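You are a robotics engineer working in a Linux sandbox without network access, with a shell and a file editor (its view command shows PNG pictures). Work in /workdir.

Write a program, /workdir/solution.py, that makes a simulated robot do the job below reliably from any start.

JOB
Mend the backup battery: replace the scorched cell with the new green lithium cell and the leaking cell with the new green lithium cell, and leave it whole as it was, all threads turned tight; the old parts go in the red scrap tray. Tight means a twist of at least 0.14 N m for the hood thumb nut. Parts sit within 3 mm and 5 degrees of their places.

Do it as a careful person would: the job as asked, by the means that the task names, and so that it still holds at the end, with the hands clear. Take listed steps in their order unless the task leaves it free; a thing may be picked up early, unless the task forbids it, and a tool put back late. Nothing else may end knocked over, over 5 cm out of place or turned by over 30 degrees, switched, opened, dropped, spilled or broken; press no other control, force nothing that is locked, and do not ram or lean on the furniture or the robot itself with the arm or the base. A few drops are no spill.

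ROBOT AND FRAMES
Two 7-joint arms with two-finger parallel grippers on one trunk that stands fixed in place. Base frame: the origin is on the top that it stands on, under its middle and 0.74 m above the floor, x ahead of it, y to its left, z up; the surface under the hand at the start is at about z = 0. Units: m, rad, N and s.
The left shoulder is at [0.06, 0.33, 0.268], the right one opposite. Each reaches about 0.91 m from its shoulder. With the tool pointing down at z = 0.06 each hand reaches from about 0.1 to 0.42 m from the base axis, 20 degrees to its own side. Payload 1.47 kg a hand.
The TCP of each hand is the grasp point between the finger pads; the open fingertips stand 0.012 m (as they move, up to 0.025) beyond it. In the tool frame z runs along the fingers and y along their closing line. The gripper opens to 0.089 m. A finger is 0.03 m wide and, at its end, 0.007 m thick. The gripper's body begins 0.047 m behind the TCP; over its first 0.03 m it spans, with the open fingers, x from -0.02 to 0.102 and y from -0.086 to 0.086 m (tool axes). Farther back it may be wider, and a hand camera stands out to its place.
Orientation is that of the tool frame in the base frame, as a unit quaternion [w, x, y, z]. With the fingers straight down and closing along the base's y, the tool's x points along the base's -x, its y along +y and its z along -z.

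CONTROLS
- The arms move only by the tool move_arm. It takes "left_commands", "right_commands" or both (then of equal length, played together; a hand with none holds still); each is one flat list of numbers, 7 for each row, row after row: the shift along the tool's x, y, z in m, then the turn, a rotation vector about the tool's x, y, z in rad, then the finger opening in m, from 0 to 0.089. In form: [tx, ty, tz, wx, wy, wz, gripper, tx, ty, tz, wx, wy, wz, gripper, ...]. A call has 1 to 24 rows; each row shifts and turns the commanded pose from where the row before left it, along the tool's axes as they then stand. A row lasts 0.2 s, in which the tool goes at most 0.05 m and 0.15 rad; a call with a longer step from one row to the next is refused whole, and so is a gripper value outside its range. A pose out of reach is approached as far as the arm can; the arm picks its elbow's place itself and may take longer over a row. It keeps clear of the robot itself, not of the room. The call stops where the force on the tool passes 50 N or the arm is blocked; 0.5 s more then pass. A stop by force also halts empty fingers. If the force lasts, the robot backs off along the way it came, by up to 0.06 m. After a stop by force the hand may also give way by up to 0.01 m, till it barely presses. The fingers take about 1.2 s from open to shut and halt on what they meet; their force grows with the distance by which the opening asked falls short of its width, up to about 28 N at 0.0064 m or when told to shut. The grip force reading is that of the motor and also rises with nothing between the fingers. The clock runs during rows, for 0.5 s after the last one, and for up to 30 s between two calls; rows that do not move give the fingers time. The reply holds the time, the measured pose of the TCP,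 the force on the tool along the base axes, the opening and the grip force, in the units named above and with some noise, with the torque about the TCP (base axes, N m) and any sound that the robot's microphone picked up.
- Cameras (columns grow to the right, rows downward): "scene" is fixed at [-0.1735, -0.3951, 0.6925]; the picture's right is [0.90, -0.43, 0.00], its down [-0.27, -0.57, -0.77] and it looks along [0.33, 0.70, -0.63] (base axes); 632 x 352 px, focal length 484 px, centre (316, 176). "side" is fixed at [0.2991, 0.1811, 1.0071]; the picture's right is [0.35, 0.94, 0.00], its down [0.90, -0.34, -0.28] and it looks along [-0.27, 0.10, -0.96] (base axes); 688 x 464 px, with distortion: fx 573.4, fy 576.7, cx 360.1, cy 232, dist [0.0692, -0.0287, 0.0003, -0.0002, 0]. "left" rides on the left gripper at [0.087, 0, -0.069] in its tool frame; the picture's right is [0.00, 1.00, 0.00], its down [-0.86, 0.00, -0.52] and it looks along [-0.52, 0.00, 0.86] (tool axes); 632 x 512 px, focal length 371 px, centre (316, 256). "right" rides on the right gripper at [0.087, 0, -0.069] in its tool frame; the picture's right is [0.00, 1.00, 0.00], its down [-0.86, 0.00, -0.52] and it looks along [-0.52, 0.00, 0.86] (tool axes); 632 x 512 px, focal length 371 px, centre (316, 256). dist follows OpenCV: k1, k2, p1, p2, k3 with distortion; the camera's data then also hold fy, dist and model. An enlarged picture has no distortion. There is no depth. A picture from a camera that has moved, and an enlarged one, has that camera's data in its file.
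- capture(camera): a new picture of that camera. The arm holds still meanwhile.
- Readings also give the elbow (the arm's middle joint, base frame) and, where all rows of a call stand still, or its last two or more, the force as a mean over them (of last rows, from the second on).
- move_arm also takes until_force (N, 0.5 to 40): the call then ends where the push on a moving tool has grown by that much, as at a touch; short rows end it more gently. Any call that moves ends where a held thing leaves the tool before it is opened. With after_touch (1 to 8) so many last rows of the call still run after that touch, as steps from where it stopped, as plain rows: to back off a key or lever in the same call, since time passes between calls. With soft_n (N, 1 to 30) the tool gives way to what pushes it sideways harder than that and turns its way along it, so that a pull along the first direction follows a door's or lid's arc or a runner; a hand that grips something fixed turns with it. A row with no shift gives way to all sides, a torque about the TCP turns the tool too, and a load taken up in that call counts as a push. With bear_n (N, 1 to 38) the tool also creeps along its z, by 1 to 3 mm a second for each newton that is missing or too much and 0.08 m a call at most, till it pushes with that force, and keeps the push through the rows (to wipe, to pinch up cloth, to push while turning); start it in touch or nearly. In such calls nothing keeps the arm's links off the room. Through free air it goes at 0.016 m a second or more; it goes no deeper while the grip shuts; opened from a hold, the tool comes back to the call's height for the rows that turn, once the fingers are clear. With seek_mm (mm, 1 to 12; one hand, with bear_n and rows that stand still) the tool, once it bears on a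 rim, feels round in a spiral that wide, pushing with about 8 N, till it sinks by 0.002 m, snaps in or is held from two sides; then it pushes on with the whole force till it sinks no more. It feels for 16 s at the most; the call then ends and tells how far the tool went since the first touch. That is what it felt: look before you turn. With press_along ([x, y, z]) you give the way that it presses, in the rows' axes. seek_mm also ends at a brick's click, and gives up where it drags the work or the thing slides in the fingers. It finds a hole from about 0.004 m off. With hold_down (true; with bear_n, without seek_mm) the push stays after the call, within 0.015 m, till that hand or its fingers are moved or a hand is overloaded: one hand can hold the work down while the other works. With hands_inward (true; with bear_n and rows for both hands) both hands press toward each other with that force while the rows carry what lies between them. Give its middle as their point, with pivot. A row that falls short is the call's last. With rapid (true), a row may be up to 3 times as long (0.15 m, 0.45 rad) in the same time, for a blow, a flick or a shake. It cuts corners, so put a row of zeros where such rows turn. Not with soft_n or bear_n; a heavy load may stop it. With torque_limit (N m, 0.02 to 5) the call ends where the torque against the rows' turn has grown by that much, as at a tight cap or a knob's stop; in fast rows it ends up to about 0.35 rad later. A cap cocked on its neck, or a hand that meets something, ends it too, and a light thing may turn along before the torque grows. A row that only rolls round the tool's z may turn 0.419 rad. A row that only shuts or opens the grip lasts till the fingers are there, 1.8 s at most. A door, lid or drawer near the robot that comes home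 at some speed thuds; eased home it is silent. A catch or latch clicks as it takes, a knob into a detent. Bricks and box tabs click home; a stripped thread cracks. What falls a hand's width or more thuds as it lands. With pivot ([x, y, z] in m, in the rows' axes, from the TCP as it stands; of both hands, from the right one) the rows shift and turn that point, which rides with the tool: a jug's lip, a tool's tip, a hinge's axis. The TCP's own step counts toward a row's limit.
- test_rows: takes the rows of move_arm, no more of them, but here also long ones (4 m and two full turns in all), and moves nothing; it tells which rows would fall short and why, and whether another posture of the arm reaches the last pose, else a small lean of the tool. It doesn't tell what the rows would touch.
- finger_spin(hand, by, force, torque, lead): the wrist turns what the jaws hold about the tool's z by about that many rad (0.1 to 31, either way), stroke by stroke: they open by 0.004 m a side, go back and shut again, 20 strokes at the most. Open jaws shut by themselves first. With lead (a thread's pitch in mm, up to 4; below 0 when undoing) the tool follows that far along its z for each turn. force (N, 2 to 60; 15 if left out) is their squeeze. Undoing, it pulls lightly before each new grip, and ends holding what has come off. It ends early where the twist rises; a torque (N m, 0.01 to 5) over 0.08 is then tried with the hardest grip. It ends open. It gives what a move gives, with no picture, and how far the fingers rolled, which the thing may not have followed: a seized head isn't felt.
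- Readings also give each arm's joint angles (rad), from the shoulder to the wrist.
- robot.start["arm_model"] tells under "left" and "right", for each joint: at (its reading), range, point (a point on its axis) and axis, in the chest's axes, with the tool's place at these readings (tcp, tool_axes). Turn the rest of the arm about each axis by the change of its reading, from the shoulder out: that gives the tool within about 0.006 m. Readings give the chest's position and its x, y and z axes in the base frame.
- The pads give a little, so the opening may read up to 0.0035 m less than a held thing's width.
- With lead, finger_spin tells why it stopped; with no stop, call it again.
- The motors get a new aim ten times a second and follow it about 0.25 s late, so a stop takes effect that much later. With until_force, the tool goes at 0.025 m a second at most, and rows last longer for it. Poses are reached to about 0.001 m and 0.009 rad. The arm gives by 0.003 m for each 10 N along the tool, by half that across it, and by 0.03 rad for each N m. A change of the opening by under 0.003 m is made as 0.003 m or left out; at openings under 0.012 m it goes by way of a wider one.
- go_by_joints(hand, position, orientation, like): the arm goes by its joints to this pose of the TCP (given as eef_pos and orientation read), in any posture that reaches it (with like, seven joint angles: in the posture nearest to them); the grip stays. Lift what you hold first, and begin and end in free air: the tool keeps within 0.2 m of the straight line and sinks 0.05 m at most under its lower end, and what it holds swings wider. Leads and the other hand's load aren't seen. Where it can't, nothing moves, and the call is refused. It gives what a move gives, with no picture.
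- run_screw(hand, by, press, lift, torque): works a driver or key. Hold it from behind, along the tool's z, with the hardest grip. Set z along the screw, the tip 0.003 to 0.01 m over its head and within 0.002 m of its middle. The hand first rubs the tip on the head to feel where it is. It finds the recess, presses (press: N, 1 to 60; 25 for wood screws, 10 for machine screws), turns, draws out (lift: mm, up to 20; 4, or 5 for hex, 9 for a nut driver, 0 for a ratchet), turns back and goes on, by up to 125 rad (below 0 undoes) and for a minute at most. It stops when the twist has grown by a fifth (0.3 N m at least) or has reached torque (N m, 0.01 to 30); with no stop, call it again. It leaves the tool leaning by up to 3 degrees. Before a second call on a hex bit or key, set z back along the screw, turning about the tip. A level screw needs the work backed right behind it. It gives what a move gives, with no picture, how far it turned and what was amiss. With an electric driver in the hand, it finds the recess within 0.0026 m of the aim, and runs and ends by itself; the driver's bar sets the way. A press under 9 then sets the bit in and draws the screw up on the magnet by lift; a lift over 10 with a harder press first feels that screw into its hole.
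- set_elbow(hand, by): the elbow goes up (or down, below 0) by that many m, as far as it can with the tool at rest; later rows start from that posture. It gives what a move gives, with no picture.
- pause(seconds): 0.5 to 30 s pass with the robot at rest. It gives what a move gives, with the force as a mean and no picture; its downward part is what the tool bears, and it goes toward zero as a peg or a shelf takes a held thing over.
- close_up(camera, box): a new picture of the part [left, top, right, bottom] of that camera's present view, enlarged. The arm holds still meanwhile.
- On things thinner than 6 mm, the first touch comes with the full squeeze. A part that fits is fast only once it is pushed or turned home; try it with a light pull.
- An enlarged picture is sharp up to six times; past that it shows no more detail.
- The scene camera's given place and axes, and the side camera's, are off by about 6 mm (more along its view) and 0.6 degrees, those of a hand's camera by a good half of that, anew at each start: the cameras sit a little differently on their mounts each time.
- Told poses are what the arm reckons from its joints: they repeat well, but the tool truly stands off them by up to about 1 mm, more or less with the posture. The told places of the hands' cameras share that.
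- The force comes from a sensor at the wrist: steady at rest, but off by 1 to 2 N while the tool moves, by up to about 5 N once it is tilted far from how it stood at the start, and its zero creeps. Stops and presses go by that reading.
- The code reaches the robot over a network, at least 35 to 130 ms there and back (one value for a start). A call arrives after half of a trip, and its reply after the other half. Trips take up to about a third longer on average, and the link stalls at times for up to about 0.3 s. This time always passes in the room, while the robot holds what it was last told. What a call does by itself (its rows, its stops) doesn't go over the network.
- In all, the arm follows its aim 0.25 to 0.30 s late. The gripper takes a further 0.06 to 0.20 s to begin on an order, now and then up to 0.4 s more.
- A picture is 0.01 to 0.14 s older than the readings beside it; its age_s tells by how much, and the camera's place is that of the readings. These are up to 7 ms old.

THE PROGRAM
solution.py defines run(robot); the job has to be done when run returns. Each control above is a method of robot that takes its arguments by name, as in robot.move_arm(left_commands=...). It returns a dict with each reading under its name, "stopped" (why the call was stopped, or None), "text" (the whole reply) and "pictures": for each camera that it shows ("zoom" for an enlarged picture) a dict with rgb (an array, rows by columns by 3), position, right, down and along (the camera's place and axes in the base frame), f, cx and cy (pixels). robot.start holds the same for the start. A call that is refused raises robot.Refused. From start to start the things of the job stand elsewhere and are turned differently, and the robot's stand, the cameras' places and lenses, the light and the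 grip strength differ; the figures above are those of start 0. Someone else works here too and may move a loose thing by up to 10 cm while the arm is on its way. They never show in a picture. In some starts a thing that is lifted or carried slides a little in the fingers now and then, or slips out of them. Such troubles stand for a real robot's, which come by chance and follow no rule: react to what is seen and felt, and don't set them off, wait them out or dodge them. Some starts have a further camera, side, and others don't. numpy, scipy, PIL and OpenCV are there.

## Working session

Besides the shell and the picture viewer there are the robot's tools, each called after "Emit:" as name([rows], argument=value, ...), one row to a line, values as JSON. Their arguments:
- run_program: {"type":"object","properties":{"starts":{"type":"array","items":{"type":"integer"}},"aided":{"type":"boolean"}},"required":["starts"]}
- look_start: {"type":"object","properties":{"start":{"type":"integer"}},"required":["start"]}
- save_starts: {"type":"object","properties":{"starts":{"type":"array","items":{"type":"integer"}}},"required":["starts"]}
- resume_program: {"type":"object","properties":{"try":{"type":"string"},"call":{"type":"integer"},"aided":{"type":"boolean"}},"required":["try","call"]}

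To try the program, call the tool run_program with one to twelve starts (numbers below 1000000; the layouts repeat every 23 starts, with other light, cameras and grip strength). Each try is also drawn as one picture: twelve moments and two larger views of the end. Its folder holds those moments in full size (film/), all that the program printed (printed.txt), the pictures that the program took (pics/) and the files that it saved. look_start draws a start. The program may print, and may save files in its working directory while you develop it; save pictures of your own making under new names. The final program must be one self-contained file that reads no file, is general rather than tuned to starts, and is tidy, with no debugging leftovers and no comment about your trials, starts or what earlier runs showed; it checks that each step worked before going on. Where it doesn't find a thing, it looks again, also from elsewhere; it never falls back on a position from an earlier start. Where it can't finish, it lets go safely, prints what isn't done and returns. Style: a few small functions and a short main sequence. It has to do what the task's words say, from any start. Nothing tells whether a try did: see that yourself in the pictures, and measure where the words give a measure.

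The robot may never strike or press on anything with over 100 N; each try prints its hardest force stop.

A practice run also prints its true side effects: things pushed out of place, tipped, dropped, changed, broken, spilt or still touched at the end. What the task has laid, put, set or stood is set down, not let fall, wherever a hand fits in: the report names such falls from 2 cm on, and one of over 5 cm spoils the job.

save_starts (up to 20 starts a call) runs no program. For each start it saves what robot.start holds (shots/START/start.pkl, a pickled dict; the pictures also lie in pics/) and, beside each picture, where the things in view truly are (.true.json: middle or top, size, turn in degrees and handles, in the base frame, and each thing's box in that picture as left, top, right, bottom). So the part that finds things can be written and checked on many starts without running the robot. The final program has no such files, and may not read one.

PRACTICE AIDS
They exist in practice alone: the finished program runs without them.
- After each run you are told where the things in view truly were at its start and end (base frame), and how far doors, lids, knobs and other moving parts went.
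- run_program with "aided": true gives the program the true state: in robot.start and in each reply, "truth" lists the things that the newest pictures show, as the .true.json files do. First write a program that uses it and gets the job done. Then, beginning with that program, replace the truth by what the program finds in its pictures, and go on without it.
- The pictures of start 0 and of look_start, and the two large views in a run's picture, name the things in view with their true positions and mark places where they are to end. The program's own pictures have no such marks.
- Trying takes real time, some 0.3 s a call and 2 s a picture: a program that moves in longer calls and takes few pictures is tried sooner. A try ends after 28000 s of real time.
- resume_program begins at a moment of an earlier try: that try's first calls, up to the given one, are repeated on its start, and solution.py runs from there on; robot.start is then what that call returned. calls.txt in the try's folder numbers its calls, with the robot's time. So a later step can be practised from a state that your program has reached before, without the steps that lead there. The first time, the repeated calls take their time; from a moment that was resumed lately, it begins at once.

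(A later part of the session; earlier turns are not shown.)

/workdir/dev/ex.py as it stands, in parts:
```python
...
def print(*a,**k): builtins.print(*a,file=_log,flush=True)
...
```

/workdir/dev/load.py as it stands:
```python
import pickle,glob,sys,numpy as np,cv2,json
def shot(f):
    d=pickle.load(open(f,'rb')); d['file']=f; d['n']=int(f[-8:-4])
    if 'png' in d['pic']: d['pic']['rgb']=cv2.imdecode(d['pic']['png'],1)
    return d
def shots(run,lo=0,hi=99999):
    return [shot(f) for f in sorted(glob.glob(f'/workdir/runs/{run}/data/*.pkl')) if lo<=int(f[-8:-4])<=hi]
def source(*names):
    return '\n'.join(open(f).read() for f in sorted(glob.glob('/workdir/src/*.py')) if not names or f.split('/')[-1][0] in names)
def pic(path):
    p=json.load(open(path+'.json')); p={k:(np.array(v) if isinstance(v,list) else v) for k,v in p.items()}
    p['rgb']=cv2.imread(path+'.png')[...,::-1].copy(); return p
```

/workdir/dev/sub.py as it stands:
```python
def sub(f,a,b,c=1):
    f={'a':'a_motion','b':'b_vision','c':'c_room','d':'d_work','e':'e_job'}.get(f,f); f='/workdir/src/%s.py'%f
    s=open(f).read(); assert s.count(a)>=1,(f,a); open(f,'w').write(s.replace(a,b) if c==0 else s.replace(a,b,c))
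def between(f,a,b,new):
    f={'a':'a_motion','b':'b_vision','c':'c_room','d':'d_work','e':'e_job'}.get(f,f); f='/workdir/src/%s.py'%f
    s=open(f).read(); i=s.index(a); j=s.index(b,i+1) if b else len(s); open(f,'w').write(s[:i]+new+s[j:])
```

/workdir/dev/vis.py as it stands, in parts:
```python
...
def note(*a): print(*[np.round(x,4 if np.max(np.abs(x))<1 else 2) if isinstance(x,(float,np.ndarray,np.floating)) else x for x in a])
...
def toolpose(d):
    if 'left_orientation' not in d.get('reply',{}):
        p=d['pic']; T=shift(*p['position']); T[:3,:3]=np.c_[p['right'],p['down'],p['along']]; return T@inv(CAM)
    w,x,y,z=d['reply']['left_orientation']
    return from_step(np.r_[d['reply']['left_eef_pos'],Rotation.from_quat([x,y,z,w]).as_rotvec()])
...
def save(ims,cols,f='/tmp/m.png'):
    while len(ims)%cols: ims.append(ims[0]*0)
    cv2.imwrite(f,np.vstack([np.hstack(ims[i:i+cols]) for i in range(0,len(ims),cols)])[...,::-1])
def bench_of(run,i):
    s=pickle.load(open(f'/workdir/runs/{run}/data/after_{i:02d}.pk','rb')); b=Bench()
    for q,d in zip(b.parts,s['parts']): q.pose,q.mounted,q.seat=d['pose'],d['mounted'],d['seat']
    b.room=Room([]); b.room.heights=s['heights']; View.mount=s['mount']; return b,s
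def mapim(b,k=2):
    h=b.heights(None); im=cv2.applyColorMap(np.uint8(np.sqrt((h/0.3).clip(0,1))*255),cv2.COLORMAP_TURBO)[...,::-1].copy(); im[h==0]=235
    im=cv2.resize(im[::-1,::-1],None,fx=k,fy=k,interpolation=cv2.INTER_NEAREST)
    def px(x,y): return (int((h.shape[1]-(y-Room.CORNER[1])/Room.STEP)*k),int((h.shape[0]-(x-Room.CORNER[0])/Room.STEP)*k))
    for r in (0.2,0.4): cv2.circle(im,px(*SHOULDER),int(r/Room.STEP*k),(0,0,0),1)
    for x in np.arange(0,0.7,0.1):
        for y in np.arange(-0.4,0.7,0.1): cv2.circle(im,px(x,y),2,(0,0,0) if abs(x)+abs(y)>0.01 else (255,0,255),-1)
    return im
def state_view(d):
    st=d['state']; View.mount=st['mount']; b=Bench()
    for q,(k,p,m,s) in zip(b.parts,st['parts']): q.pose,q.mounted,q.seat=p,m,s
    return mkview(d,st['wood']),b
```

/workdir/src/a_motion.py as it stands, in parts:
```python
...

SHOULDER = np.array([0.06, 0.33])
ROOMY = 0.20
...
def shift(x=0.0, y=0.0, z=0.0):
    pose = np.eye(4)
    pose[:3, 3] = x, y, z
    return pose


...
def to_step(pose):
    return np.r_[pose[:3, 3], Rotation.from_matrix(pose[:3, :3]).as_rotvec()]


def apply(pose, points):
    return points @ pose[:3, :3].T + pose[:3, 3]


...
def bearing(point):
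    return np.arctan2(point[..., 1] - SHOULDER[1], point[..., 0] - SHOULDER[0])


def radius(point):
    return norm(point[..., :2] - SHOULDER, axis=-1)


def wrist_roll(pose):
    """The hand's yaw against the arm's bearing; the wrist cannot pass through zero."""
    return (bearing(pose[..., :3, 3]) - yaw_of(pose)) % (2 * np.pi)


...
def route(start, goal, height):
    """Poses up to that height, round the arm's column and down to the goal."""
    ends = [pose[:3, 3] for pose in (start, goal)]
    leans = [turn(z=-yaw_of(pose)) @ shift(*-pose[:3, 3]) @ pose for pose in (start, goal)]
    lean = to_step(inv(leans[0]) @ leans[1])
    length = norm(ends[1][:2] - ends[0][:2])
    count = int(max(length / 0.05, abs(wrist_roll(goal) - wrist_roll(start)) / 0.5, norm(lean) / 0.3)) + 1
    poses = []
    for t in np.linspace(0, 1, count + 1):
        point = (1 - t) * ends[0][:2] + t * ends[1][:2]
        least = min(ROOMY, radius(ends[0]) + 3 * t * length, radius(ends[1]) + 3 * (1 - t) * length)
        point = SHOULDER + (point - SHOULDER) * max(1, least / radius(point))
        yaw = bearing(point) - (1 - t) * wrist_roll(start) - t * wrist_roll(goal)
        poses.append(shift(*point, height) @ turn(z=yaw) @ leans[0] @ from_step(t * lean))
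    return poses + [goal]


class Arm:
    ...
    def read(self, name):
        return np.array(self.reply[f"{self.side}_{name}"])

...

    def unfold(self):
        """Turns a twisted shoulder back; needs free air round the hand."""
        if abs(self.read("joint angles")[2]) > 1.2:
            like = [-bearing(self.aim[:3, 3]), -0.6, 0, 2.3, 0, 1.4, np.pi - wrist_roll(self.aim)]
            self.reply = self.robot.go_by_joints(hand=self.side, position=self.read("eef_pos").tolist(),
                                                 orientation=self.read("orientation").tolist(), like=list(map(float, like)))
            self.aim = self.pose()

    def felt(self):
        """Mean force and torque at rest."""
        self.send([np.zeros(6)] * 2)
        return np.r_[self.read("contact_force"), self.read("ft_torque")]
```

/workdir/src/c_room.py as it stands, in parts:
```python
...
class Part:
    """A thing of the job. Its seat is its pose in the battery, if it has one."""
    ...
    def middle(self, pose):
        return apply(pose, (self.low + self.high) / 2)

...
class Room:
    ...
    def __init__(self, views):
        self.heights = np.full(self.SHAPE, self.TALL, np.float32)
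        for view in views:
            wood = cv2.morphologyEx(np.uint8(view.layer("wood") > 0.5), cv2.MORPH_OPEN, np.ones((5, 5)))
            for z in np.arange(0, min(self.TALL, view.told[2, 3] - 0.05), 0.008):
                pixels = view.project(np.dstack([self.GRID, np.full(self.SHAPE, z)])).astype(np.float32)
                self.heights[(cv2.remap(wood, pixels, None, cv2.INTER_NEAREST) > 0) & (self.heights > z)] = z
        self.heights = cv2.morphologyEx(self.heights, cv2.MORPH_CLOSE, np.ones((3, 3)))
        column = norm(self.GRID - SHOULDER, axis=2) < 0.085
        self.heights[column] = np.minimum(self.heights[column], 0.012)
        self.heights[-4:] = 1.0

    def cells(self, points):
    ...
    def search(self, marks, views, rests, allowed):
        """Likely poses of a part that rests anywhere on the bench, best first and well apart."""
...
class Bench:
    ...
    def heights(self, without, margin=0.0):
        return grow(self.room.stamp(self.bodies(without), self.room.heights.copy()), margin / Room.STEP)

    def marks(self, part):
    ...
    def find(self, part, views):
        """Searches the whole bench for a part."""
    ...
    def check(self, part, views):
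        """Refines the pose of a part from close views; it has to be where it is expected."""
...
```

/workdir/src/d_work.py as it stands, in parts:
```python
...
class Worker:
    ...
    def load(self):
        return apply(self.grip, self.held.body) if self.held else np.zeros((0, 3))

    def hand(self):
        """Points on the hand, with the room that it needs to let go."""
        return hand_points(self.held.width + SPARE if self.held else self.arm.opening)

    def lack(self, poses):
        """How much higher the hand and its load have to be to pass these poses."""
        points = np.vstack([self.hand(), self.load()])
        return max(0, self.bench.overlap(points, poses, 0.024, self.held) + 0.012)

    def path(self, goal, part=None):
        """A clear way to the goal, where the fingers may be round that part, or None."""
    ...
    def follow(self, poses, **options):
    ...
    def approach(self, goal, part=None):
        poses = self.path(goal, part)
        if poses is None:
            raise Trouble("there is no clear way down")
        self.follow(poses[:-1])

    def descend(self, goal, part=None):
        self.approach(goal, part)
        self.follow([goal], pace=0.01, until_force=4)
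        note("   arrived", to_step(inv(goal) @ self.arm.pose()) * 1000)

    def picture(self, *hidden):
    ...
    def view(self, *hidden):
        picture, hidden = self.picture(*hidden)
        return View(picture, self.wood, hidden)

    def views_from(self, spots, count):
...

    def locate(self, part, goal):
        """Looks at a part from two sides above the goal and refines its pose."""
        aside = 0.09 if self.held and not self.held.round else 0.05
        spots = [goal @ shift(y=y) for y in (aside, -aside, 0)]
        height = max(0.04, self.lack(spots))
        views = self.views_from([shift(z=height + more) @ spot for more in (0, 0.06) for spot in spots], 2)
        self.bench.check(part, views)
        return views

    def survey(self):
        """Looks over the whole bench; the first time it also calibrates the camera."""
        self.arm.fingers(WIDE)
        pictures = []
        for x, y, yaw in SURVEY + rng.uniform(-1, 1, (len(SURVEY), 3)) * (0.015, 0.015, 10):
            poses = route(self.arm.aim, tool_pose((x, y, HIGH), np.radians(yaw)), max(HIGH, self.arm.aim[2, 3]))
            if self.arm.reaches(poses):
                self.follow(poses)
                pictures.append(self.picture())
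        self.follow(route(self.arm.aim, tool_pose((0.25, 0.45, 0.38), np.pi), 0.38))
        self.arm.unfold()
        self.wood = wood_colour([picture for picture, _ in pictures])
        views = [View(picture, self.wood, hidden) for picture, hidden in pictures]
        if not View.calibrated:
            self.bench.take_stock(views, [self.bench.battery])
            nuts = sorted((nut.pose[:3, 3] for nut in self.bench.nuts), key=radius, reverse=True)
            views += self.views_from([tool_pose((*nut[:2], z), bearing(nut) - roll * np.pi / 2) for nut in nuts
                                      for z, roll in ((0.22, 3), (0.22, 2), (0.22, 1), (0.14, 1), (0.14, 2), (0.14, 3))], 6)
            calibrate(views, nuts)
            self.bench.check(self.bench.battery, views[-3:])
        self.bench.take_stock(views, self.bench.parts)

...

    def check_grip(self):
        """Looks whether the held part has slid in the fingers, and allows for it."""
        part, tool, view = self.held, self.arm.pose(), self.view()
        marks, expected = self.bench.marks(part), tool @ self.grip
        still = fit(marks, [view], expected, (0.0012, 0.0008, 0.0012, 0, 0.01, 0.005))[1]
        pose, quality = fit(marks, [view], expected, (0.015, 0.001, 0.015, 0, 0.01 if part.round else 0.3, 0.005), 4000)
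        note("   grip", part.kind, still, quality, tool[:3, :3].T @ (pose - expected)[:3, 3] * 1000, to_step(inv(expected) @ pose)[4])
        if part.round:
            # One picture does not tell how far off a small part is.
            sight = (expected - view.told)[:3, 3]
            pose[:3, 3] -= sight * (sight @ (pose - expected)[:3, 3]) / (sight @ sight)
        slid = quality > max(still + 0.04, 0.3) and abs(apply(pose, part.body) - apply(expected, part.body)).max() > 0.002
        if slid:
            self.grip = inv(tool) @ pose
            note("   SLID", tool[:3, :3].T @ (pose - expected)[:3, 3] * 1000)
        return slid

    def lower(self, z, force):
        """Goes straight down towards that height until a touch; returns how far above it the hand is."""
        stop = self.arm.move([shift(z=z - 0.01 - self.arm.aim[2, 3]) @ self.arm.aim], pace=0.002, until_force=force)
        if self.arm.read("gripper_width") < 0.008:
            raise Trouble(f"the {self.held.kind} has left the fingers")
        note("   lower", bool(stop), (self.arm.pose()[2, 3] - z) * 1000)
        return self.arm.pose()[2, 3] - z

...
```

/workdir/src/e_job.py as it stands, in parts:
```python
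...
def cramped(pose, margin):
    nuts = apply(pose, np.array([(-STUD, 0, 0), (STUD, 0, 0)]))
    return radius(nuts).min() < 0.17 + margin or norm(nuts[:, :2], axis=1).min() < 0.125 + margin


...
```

View /tmp/m.png

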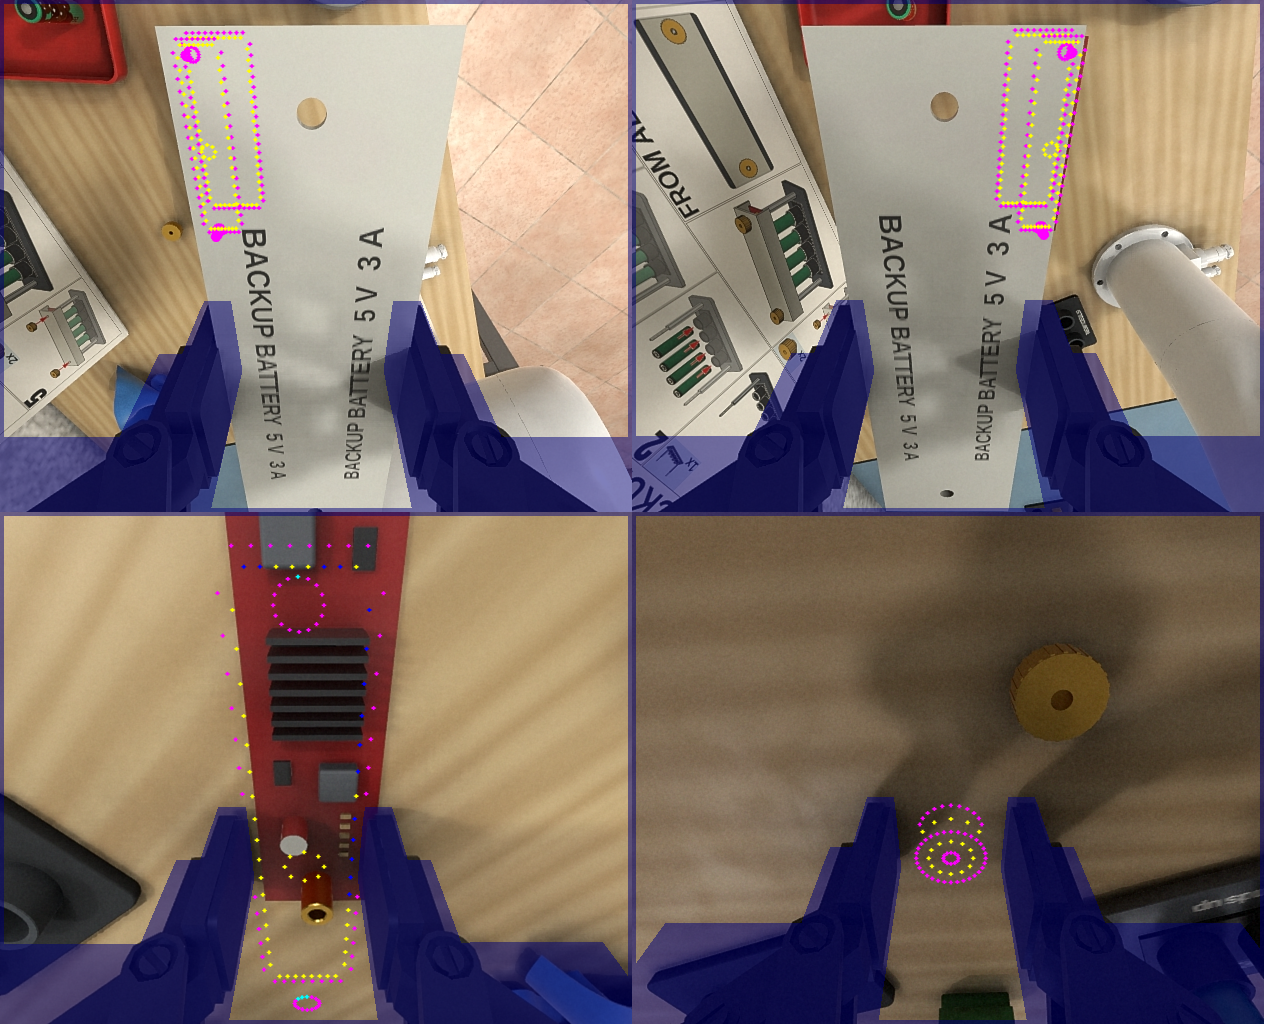

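```bash
cd /workdir && cat > /tmp/j3.py <<'E'
import re,glob,numpy as np
rows=[]
for f in glob.glob('/workdir/runs/0*/log.txt'):
    for l in open(f):
        m=re.search(r' l \d+ .*p \[([^]]*)\].* J \[([^]]*)\](.*)',l)
        if m:
            p=np.array(eval('['+m[1]+']')); J=eval('['+m[2]+']'); r=np.hypot(p[0]-.06,p[1]-.33)
            if r<0.195 and p[2]<0.11 and ('until_force\': 4' in l or 'reach' in m[3]): rows.append((round(r,3),p[2],J[2],J[3],J[6],f[14:-8],('FAIL '+m[3][m[3].find('(row'):][:60]) if 'reach' in m[3] else ''))
seen=set()
for r in sorted(rows):
    k=(r[0],round(r[1],2),r[5],r[6][:4])
    if k not in seen: seen.add(k); print(*r)
E
python3 /tmp/j3.py | head -70; cat > /tmp/bt.py <<'E'
import glob,collections,numpy as np
d=collections.defaultdict(list)
for f in glob.glob('/workdir/runs/02[7-9]*/log.txt')+glob.glob('/workdir/runs/0[3-9]*/log.txt'):
    k=None
    for l in open(f):
        if l.startswith('confirm'): k=' '.join(l.split('[')[0].split()[1:-1])
        if l.startswith('   between'): d[k].append(float(l.split()[1]))
for k,v in d.items(): print(k,len(v),np.sort(v)[:5],np.median(v))
E
python3 /tmp/bt.py
```

```text
0.118 0.0314 0.5 3.1 0.1 024_start22 
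0.124 0.0734 -0.5 3.2 0.2 026_start4 
0.129 0.0736 0.2 3.2 0.0 026_start1 
0.13 0.0721 0.5 3.1 -0.7 026_start8 
0.133 0.0684 -0.4 3.1 0.3 020_start10 
0.157 0.0735 -1.3 3.2 0.7 027_start9 
0.161 0.0682 -1.3 3.2 0.8 024_start0 
0.164 0.0741 -1.2 3.2 0.8 027_start12 
0.171 0.0678 -1.2 3.2 0.5 024_start5 
0.175 0.068 -1.1 3.2 0.5 027_start9 
0.175 0.1051 0.4 3.2 -0.4 027_start9 FAIL (row 1: the arm would meet the robot's body; short by 0.005 
0.176 0.0683 -1.1 3.2 0.9 026_start6 
0.176 0.1042 0.4 3.2 -0.4 027_start9 FAIL (row 1: the arm would meet the robot's body; short by 0.004 
0.176 0.1053 0.4 3.2 -0.4 027_start9 FAIL (row 1: the arm would meet the robot's body; short by 0.008 
0.177 0.0673 -1.0 3.2 0.9 024_start0 
0.18 0.0667 -1.0 3.2 0.7 026_start4 
0.18 0.0678 -1.0 3.2 0.6 027_start3 
0.18 0.0681 -1.0 3.2 0.4 024_start3 
0.181 0.0687 -0.9 3.2 0.7 027_start7 
0.181 0.0984 0.4 3.2 -0.7 027_start9 
0.181 0.0994 -0.3 3.2 -0.8 026_start2 
0.181 0.1064 0.4 3.1 1.9 026_start2 
0.184 0.0677 -0.9 3.2 0.5 026_start1 
0.185 0.0741 -0.8 3.2 0.4 027_start11 
0.187 0.0686 -0.8 3.2 0.7 027_start13 
0.187 0.0735 -0.7 3.2 0.6 024_start3 
0.187 0.074 -0.7 3.2 0.5 027_start3 
0.188 0.068 -0.8 3.2 0.4 027_start13 
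0.189 0.0998 -0.1 3.1 -0.7 024_start0 
0.19 0.0982 -0.1 3.1 -0.7 024_start0 
0.191 0.0679 -0.7 3.2 0.3 021_start10 
0.192 0.0292 0.3 2.8 3.0 026_start6 
0.192 0.049 0.3 2.8 2.9 026_start6 
nut 33 [0.068 0.677 0.686 0.691 0.695] 0.739
hood 19 [0.43  0.74  0.746 0.756 0.787] 0.816
board 13 [0.253 0.647 0.678 0.683 0.697] 0.702
old cell 12 [0.379 0.391 0.405 0.407 0.41 ] 0.503
new cell 15 [0.579 0.611 0.618 0.618 0.619] 0.661
battery 3 [0.414 0.429 0.458] 0.429
```

```bash
cd /workdir && cat > dev/grips.py <<'E'
import sys; sys.path.insert(0,'/workdir/dev')
from vis import *
import re
for run in sorted(glob.glob('/workdir/runs/'+sys.argv[1]+'*')):
    L=open(f'{run}/log.txt').read().split('\n')
    for i,l in enumerate(L):
        if l.startswith('   grip'):
            n=int(L[i-1].split()[0][1:]); d=pickle.load(open(f'{run}/data/{n:04d}.pkl','rb')); st=d['state']; kind=st['parts'][st['held']][0]; p=Part(kind)
            T=toolpose(d); G=T@st['grip']; mid=p.middle(G)
            key={'nut':'nut','hood':'battery hood','board':'board','battery':'base'}.get(kind,'cell')
            ts=[t for t in d['truth'] or [] if 'centre' in t and key in t['name']]
            if not ts: continue
            t=min(ts,key=lambda t:norm(np.array(t['centre'])-mid))
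            off=T[:3,:3].T@(np.array(t['centre'])-mid)*1000
            slid='SLID' in L[i+1]
            if norm(off)>2.5 or slid: print(run[-11:],n,'true',off.round(1),'tilt',t['tilt'],l.strip(),L[i+1].strip()*slid)
E
python3 dev/grips.py 027; grep -A14 TROUBLE runs/027_start12/log.txt | grep -v -E 'capture|set_' | sed 's/ J \[[^]]*\]//' | cut -c1-130
```

```text
027_start12 490 true [-0.7 -0.2 12.6] tilt 0 grip new cell 0.421 0.650 [-0.39 -0.39 12.10] -0.010 SLID [5.80 -0.39 6.90]
027_start12 493 true [-6.4 -0.4  5.6] tilt 0 grip new cell 0.593 0.672 [-4.45 -0.59 3.32] -0.010 
027_start12 497 true [-6.  -0.   5.6] tilt 1 grip new cell 0.613 0.638 [-3.86 -0.57 3.18] -0.010 
/027_start9 412 true [ 1.8  0.6 -2.2] tilt 0 grip old cell 0.621 0.634 [2.01 0.78 -2.32] -0.010 
/027_start9 922 true [0.8 0.  5.9] tilt 0 grip hood 0.571 0.672 [-0.20 0.22 2.26] -0.057 SLID [-0.20 0.22 2.26]
/027_start9 926 true [ 1.4 -0.6  3.1] tilt 3 grip hood 0.632 0.745 [-0.23 0.09 4.22] 0.054 SLID [-0.23 0.09 4.22]
/027_start9 1079 true [31.5 -1.  -0.4] tilt 0 grip hood 0.452 0.509 [4.30 -0.33 -2.25] -0.037 SLID [4.30 -0.33 -2.25]
/027_start9 1083 true [27.7 -0.2  1.6] tilt 2 grip hood 0.538 0.636 [14.08 -0.65 5.02] 0.074 SLID [14.08 -0.65 5.02]
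/027_start9 1474 true [ 1.5 -0.2  4.7] tilt 0 grip hood 0.482 0.795 [-0.08 0.25 5.65] -0.005 SLID [-0.08 0.25 5.65]
TROUBLE the new cell has slid in the fingers 
===== mount new cell 1 @490
#491 626/556 move l 1  p [0.3043, 0.1188, 0.1871] F [0.0, 0.3, -0.2] Tz -0.01 w 0.0176 
#492 628/557 move l 4 {'until_force': 12} p [0.3039, 0.1187, 0.222] F [0.0, 0.4, 0.0] Tz -0.01 w 0.0176 
   grip new cell 0.593 0.672 [-4.45 -0.59 3.32] -0.010
#496 632/560 move l 10  p [0.3402, 0.1512, 0.222] F [0.0, 0.1, -0.2] Tz -0.01 w 0.0176 
   grip new cell 0.613 0.638 [-3.86 -0.57 3.18] -0.010
#499 633/562 move l 2  p [0.3403, 0.1512, 0.2221] F [-0.1, 0.2, -0.2] Tz 0.0 w 0.0176 
#500 639/565 move l 14 {'until_force': 4} p [0.34, 0.1516, 0.0855] F [0.2, 0.4, 0.0] Tz 0.0 w 0.0176 
   arrived [-0.13 -0.29 1.35 0.27 -1.98 -2.70]
#501 641/566 move l 11 {'until_force': 4} p [0.3405, 0.1513, 0.0807] F [-0.2, 0.2, 0.8] Tz 0.0 w 0.0176 STOP stopped in row 5 (lef
   lower True 5.848
#502 642/567 move l 1  p [0.3404, 0.1513, 0.0806] F [-0.1, 0.3, 0.4] Tz 0.0 w 0.0347 
```

```bash
cd /workdir && cat > /tmp/g3.py <<'E'
import sys; sys.path.insert(0,'/workdir/dev')
from vis import *
import re
rows=[]
for run in sorted(glob.glob('/workdir/runs/02[14678]*')):
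    L=open(f'{run}/log.txt').read().split('\n')
    for i,l in enumerate(L):
        if l.startswith('   grip'):
            n=int(L[i-1].split()[0][1:]); d=shot(f'{run}/data/{n:04d}.pkl'); st=d['state']; v,b=state_view(d); p=b.parts[st['held']]; kind=p.kind
            T=toolpose(d); G=T@st['grip']; mid=p.middle(G)
            key={'nut':'nut','hood':'battery hood','board':'board','battery':'base'}.get(kind,'cell')
            ts=[t for t in d['truth'] or [] if 'centre' in t and key in t['name']]
            if not ts: continue
            t=min(ts,key=lambda t:norm(np.array(t['centre'])-mid))
            off=T[:3,:3].T@(np.array(t['centre'])-mid)*1000
            if kind=='battery': off[2]=0
            m=b.marks(p).copy(); g=st['grip']; m[:,:3]=apply(g,m[:,:3]); m[:,3:6]=m[:,3:6]@g[:3,:3].T; m[:,6:9]=m[:,6:9]@g[:3,:3].T
            R=0.012 if p.round else 0.045
            F=[fit(m,[v],T,s,k) for s,k in (((.0015,.0008,.0015,0,.01,.005),600),((R,.0008,.0015,0,.01,.005),1500),((.0015,.0008,.018,0,.01,.005),1500))]
            o=[to_step(inv(T)@f[0])[[0,2]]*1000 for f in F]; q=[f[1] for f in F]; k=1+int(q[2]>q[1])
            rows.append((kind,norm(off),q[k]-q[0],norm(o[k]),q[0]))
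            if norm(off)>3 or q[k]-q[0]>0.04: print(run[-11:],n,kind,'true',off.round(1),t['tilt'],'| %.2f'%q[0],'| x %.2f'%q[1],o[1].round(1),'| z %.2f'%q[2],o[2].round(1))
for k in set(r[0] for r in rows):
    a=np.array([r[2:] for r in rows if r[0]==k and r[1]<3])
    if len(a): print(k,len(a),'gain',np.percentile(a[:,0],[50,90,100]).round(3),'dist',np.percentile(a[:,1],[50,90,100]).round(1),'q',np.percentile(a[:,2],[0,10,50]).round(2))
E
time python3 /tmp/g3.py
```

```text
024_start22 264 new cell true [-2.9 -0.8 -1.5] 0 | 0.61 | x 0.61 [-0.2 -0.4] | z 0.61 [-0.4 -0.2]
024_start22 301 new cell true [-2.7  0.3 -2. ] 5 | 0.59 | x 0.59 [-0.4  0.3] | z 0.59 [-0.4  0.3]
/024_start5 492 board true [-0.2 -0.1  4.8] 0 | 0.56 | x 0.52 [38.2 -0. ] | z 0.66 [-0.6  5.1]
/026_start2 195 nut true [ 9.2  1.5 -8.2] 9 | 0.75 | x 0.75 [ 0.4 -0.7] | z 0.75 [ 0.4 -0.6]
/026_start2 304 nut true [ 9.1  0.7 -9. ] 9 | 0.76 | x 0.76 [-0.3 -0.6] | z 0.76 [-0.2 -0.7]
/026_start4 283 nut true [-3.4  1.   3.6] 1 | 0.71 | x 0.71 [ 0.  -0.1] | z 0.71 [ 0. -0.]
/026_start6 491 old cell true [-4.8 -0.3  5.6] 5 | 0.65 | x 0.65 [ 0.4 -0.5] | z 0.65 [ 0.4 -0.5]
/026_start6 495 old cell true [-5.1 -0.2  6.2] 5 | 0.66 | x 0.66 [ 0.5 -0.1] | z 0.66 [ 0.6 -0.1]
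/026_start6 501 old cell true [-4.9  0.2  6. ] 5 | 0.62 | x 0.62 [-0.4  0.4] | z 0.62 [-0.3  0.4]
/026_start6 505 old cell true [-5.3 -0.6  5.9] 4 | 0.65 | x 0.65 [ 0.6 -0.2] | z 0.65 [ 0.6 -0.2]
/026_start6 511 old cell true [-4.8 -0.7  6.2] 4 | 0.63 | x 0.63 [ 0.9 -0.3] | z 0.63 [ 0.7 -0.2]
/026_start6 515 old cell true [-5.4 -0.1  6.5] 4 | 0.66 | x 0.66 [0.5 0.3] | z 0.66 [0.5 0.2]
/026_start6 521 old cell true [-4.8 -0.3  5.6] 4 | 0.65 | x 0.65 [ 1.  -0.7] | z 0.65 [ 1.  -0.7]
/026_start6 525 old cell true [-5.1  0.5  6.4] 4 | 0.65 | x 0.65 [0.1 0.4] | z 0.65 [0.1 0.4]
/026_start6 531 old cell true [-5.4 -0.5  5.8] 4 | 0.64 | x 0.64 [-1.4  1.5] | z 0.64 [-1.5  1.7]
/026_start6 535 old cell true [-4.5 -0.4  5.9] 4 | 0.65 | x 0.66 [-1.9  1.5] | z 0.65 [-1.5  1.2]
/026_start6 542 old cell true [-4.9  0.   6. ] 4 | 0.66 | x 0.66 [-1.6  1.5] | z 0.66 [-1.5  1.4]
/026_start6 547 old cell true [-5.7  0.6  6. ] 3 | 0.65 | x 0.65 [-1.6  1.5] | z 0.65 [-1.5  1.5]
/026_start6 553 old cell true [-5.1  0.4  5.9] 3 | 0.66 | x 0.66 [0.  0.4] | z 0.66 [0.1 0.3]
/026_start6 558 old cell true [-5.8  0.7  6.3] 4 | 0.64 | x 0.64 [-0.4  0.8] | z 0.64 [-0.6  0.9]
/026_start6 564 old cell true [-5.5  0.4  6.1] 3 | 0.66 | x 0.67 [-1.8  1.5] | z 0.66 [-1.5  1.4]
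/026_start6 569 old cell true [-5.6  0.4  6.1] 3 | 0.65 | x 0.68 [-2.4  1.5] | z 0.65 [-1.5  0.9]
/026_start8 175 new cell true [ 2.  -0.2 -2.7] 0 | 0.65 | x 0.65 [-0.9  0.4] | z 0.64 [-1.   0.5]
/026_start8 180 new cell true [ 2.8 -0.2 -2.7] 0 | 0.65 | x 0.65 [-1.7  1.3] | z 0.65 [-1.5  1.1]
027_start12 490 new cell true [-0.7 -0.2 12.6] 0 | 0.42 | x 0.44 [10.3  1.5] | z 0.65 [-0.3 12.1]
027_start12 493 new cell true [-6.4 -0.4  5.6] 0 | 0.61 | x 0.64 [-2.8  1.5] | z 0.61 [-1.5  0.3]
027_start12 497 new cell true [-6.  -0.   5.6] 1 | 0.62 | x 0.62 [-2.3  1.5] | z 0.62 [-1.5  0.7]
/027_start9 922 hood true [0.8 0.  5.9] 0 | 0.59 | x 0.58 [-0.5  1.5] | z 0.80 [-0.4  6.5]
/027_start9 926 hood true [ 1.4 -0.6  3.1] 3 | 0.63 | x 0.63 [-0.2  1. ] | z 0.63 [-0.2  0.9]
/027_start9 1079 hood true [31.5 -1.  -0.4] 0 | 0.45 | x 0.70 [32.2 -1.3] | z 0.45 [ 0.2 -1. ]
/027_start9 1083 hood true [27.7 -0.2  1.6] 2 | 0.54 | x 0.68 [32.1  1.5] | z 0.54 [1.5 1.2]
/027_start9 1474 hood true [ 1.5 -0.2  4.7] 0 | 0.48 | x 0.48 [-0.1 -0.1] | z 0.79 [-0.   5.7]
nut 85 gain [0.    0.003 0.017] dist [1.1 2.3 3.2] q [0.4  0.67 0.73]
battery 11 gain [0.    0.    0.001] dist [0.7 1.  1. ] q [0.41 0.43 0.45]
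new cell 43 gain [0.    0.004 0.029] dist [1.1 2.4 4. ] q [0.5  0.57 0.66]
old cell 27 gain [0.    0.004 0.01 ] dist [1.1 2.2 2.5] q [0.52 0.57 0.63]
board 39 gain [0.    0.001 0.003] dist [0.6 1.4 2.1] q [0.61 0.66 0.69]
hood 57 gain [0.    0.001 0.008] dist [0.5 1.  2. ] q [0.71 0.74 0.77]
real	1m19.969s
user	1m23.076s
sys	0m0.607s
```

```bash
cd /workdir && cat > /tmp/p2.py <<'E'
from sub import *
between('d','    def check_grip(self):','    def lower(self',
'''    def check_grip(self):
        """Looks whether the held part has slid along or down in the fingers, and allows for it."""
        tool, views, marks = self.arm.pose(), [self.view()], self.bench.marks(self.held)
        fits = [fit(marks, views, tool @ self.grip, (along, 0.0008, down, 0, 0.01, 0.005), 1500)
                for along, down in ((0.0015, 0.0015), (0.01 + self.held.high[0] / 2, 0.0015), (0.0015, 0.02))]
        pose, quality = max(fits, key=lambda found: found[1])
        note("   grip", self.held.kind, fits[0][1], quality, tool[:3, :3].T @ (pose - tool @ self.grip)[:3, 3] * 1000)
        slid = quality > max(fits[0][1] + 0.05, 0.3)
        if slid:
            self.grip = inv(tool) @ pose
            note("   SLID")
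        return slid

''')
between('d','    def locate(self, part, goal):','    def survey(self',
'''    def locate(self, part, goal):
        """Looks at a part from two low places beside the goal and refines its pose."""
        asides = (0.09, 0.13, 0.06) if self.held and not self.held.round else (0.05, 0.1, 0.01)
        spots = [goal @ shift(y=side * aside) for aside in asides for side in (1, -1)]
        lifts = [(max(0.04, self.lack([spot])) + more, i) for more in (0, 0.06) for i, spot in enumerate(spots)]
        lifts.sort(key=lambda lift: lift[0] + 0.045 * (lift[1] // 2))
        views = self.views_from([shift(z=height) @ spots[i] for height, i in lifts], 2)
        self.bench.check(part, views)
        return views

''')
sub('d','''        self.approach(goal, part)
        self.follow([goal], pace=0.01, until_force=4)''','''        self.approach(goal, part)
        if radius(goal[:3, 3]) < 0.195 and goal[2, 3] < 0.1 and goal[2, 2] < -0.99:
            self.arm.swing_aside()
        self.follow([goal], pace=0.01, until_force=4)''')
between('a','    def unfold(self):','    def felt(self',
'''    def take_posture(self, joints):
        """Goes to the posture nearest to these angles with the tool where it is; needs free air round the hand."""
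        self.reply = self.robot.go_by_joints(hand=self.side, position=self.read("eef_pos").tolist(),
                                             orientation=self.read("orientation").tolist(), like=list(map(float, joints)))
        self.aim = self.pose()

    def unfold(self):
        """Turns a twisted shoulder back."""
        if abs(self.read("joint angles")[2]) > 1.2:
            self.take_posture([-bearing(self.aim[:3, 3]), -0.6, 0, 2.3, 0, 1.4, np.pi - wrist_roll(self.aim)])

    def swing_aside(self):
        """Leans the elbow to the side on which the folded arm can pass its own column."""
        joints = self.read("joint angles")
        if joints[2] > -0.1:
            self.take_posture(joints + (joints[2] + 0.3) * np.array([0.7, 0, -1, 0, -1, 0, 0.7]))

''')
sub('a','SHOULDER = np.array([0.06, 0.33])','SHOULDER, MAST = np.array([0.06, 0.33]), np.zeros(2)')
sub('a','''def radius(point):
    return norm(point[..., :2] - SHOULDER, axis=-1)''','''def radius(point, centre=SHOULDER):
    return norm(point[..., :2] - centre, axis=-1)''')
sub('a','''        least = min(ROOMY, radius(ends[0]) + 3 * t * length, radius(ends[1]) + 3 * (1 - t) * length)
        point = SHOULDER + (point - SHOULDER) * max(1, least / radius(point))
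''','''        for centre in (MAST, SHOULDER):
            least = min(ROOMY, radius(ends[0], centre) + 3 * t * length, radius(ends[1], centre) + 3 * (1 - t) * length)
            point = centre + (point - centre) * max(1, least / radius(point, centre))
''')
sub('a',"round the arm's column and down","round the mast and the arm's column, and down")
sub('c','''        column = norm(self.GRID - SHOULDER, axis=2) < 0.085
''','''        column = radius(self.GRID) < 0.085
''')
sub('c','''        self.heights[-4:] = 1.0
''','''        self.heights[-4:] = self.heights[radius(self.GRID, MAST) < 0.03] = 1.0
''')
sub('e','norm(nuts[:, :2], axis=1).min()','radius(nuts, MAST).min()')
E
PYTHONPATH=dev python3 /tmp/p2.py; cd dev; cat > /tmp/m1.py <<'E'
import sys; sys.path.insert(0,'/workdir/dev')
from vis import *
b,s=bench_of('027_start9',11)
im=mapim(b,3)
d=shots('027_start9',1330,1360)
save([im],1)
E
python3 /tmp/m1.py
```

```text
(no output)
```

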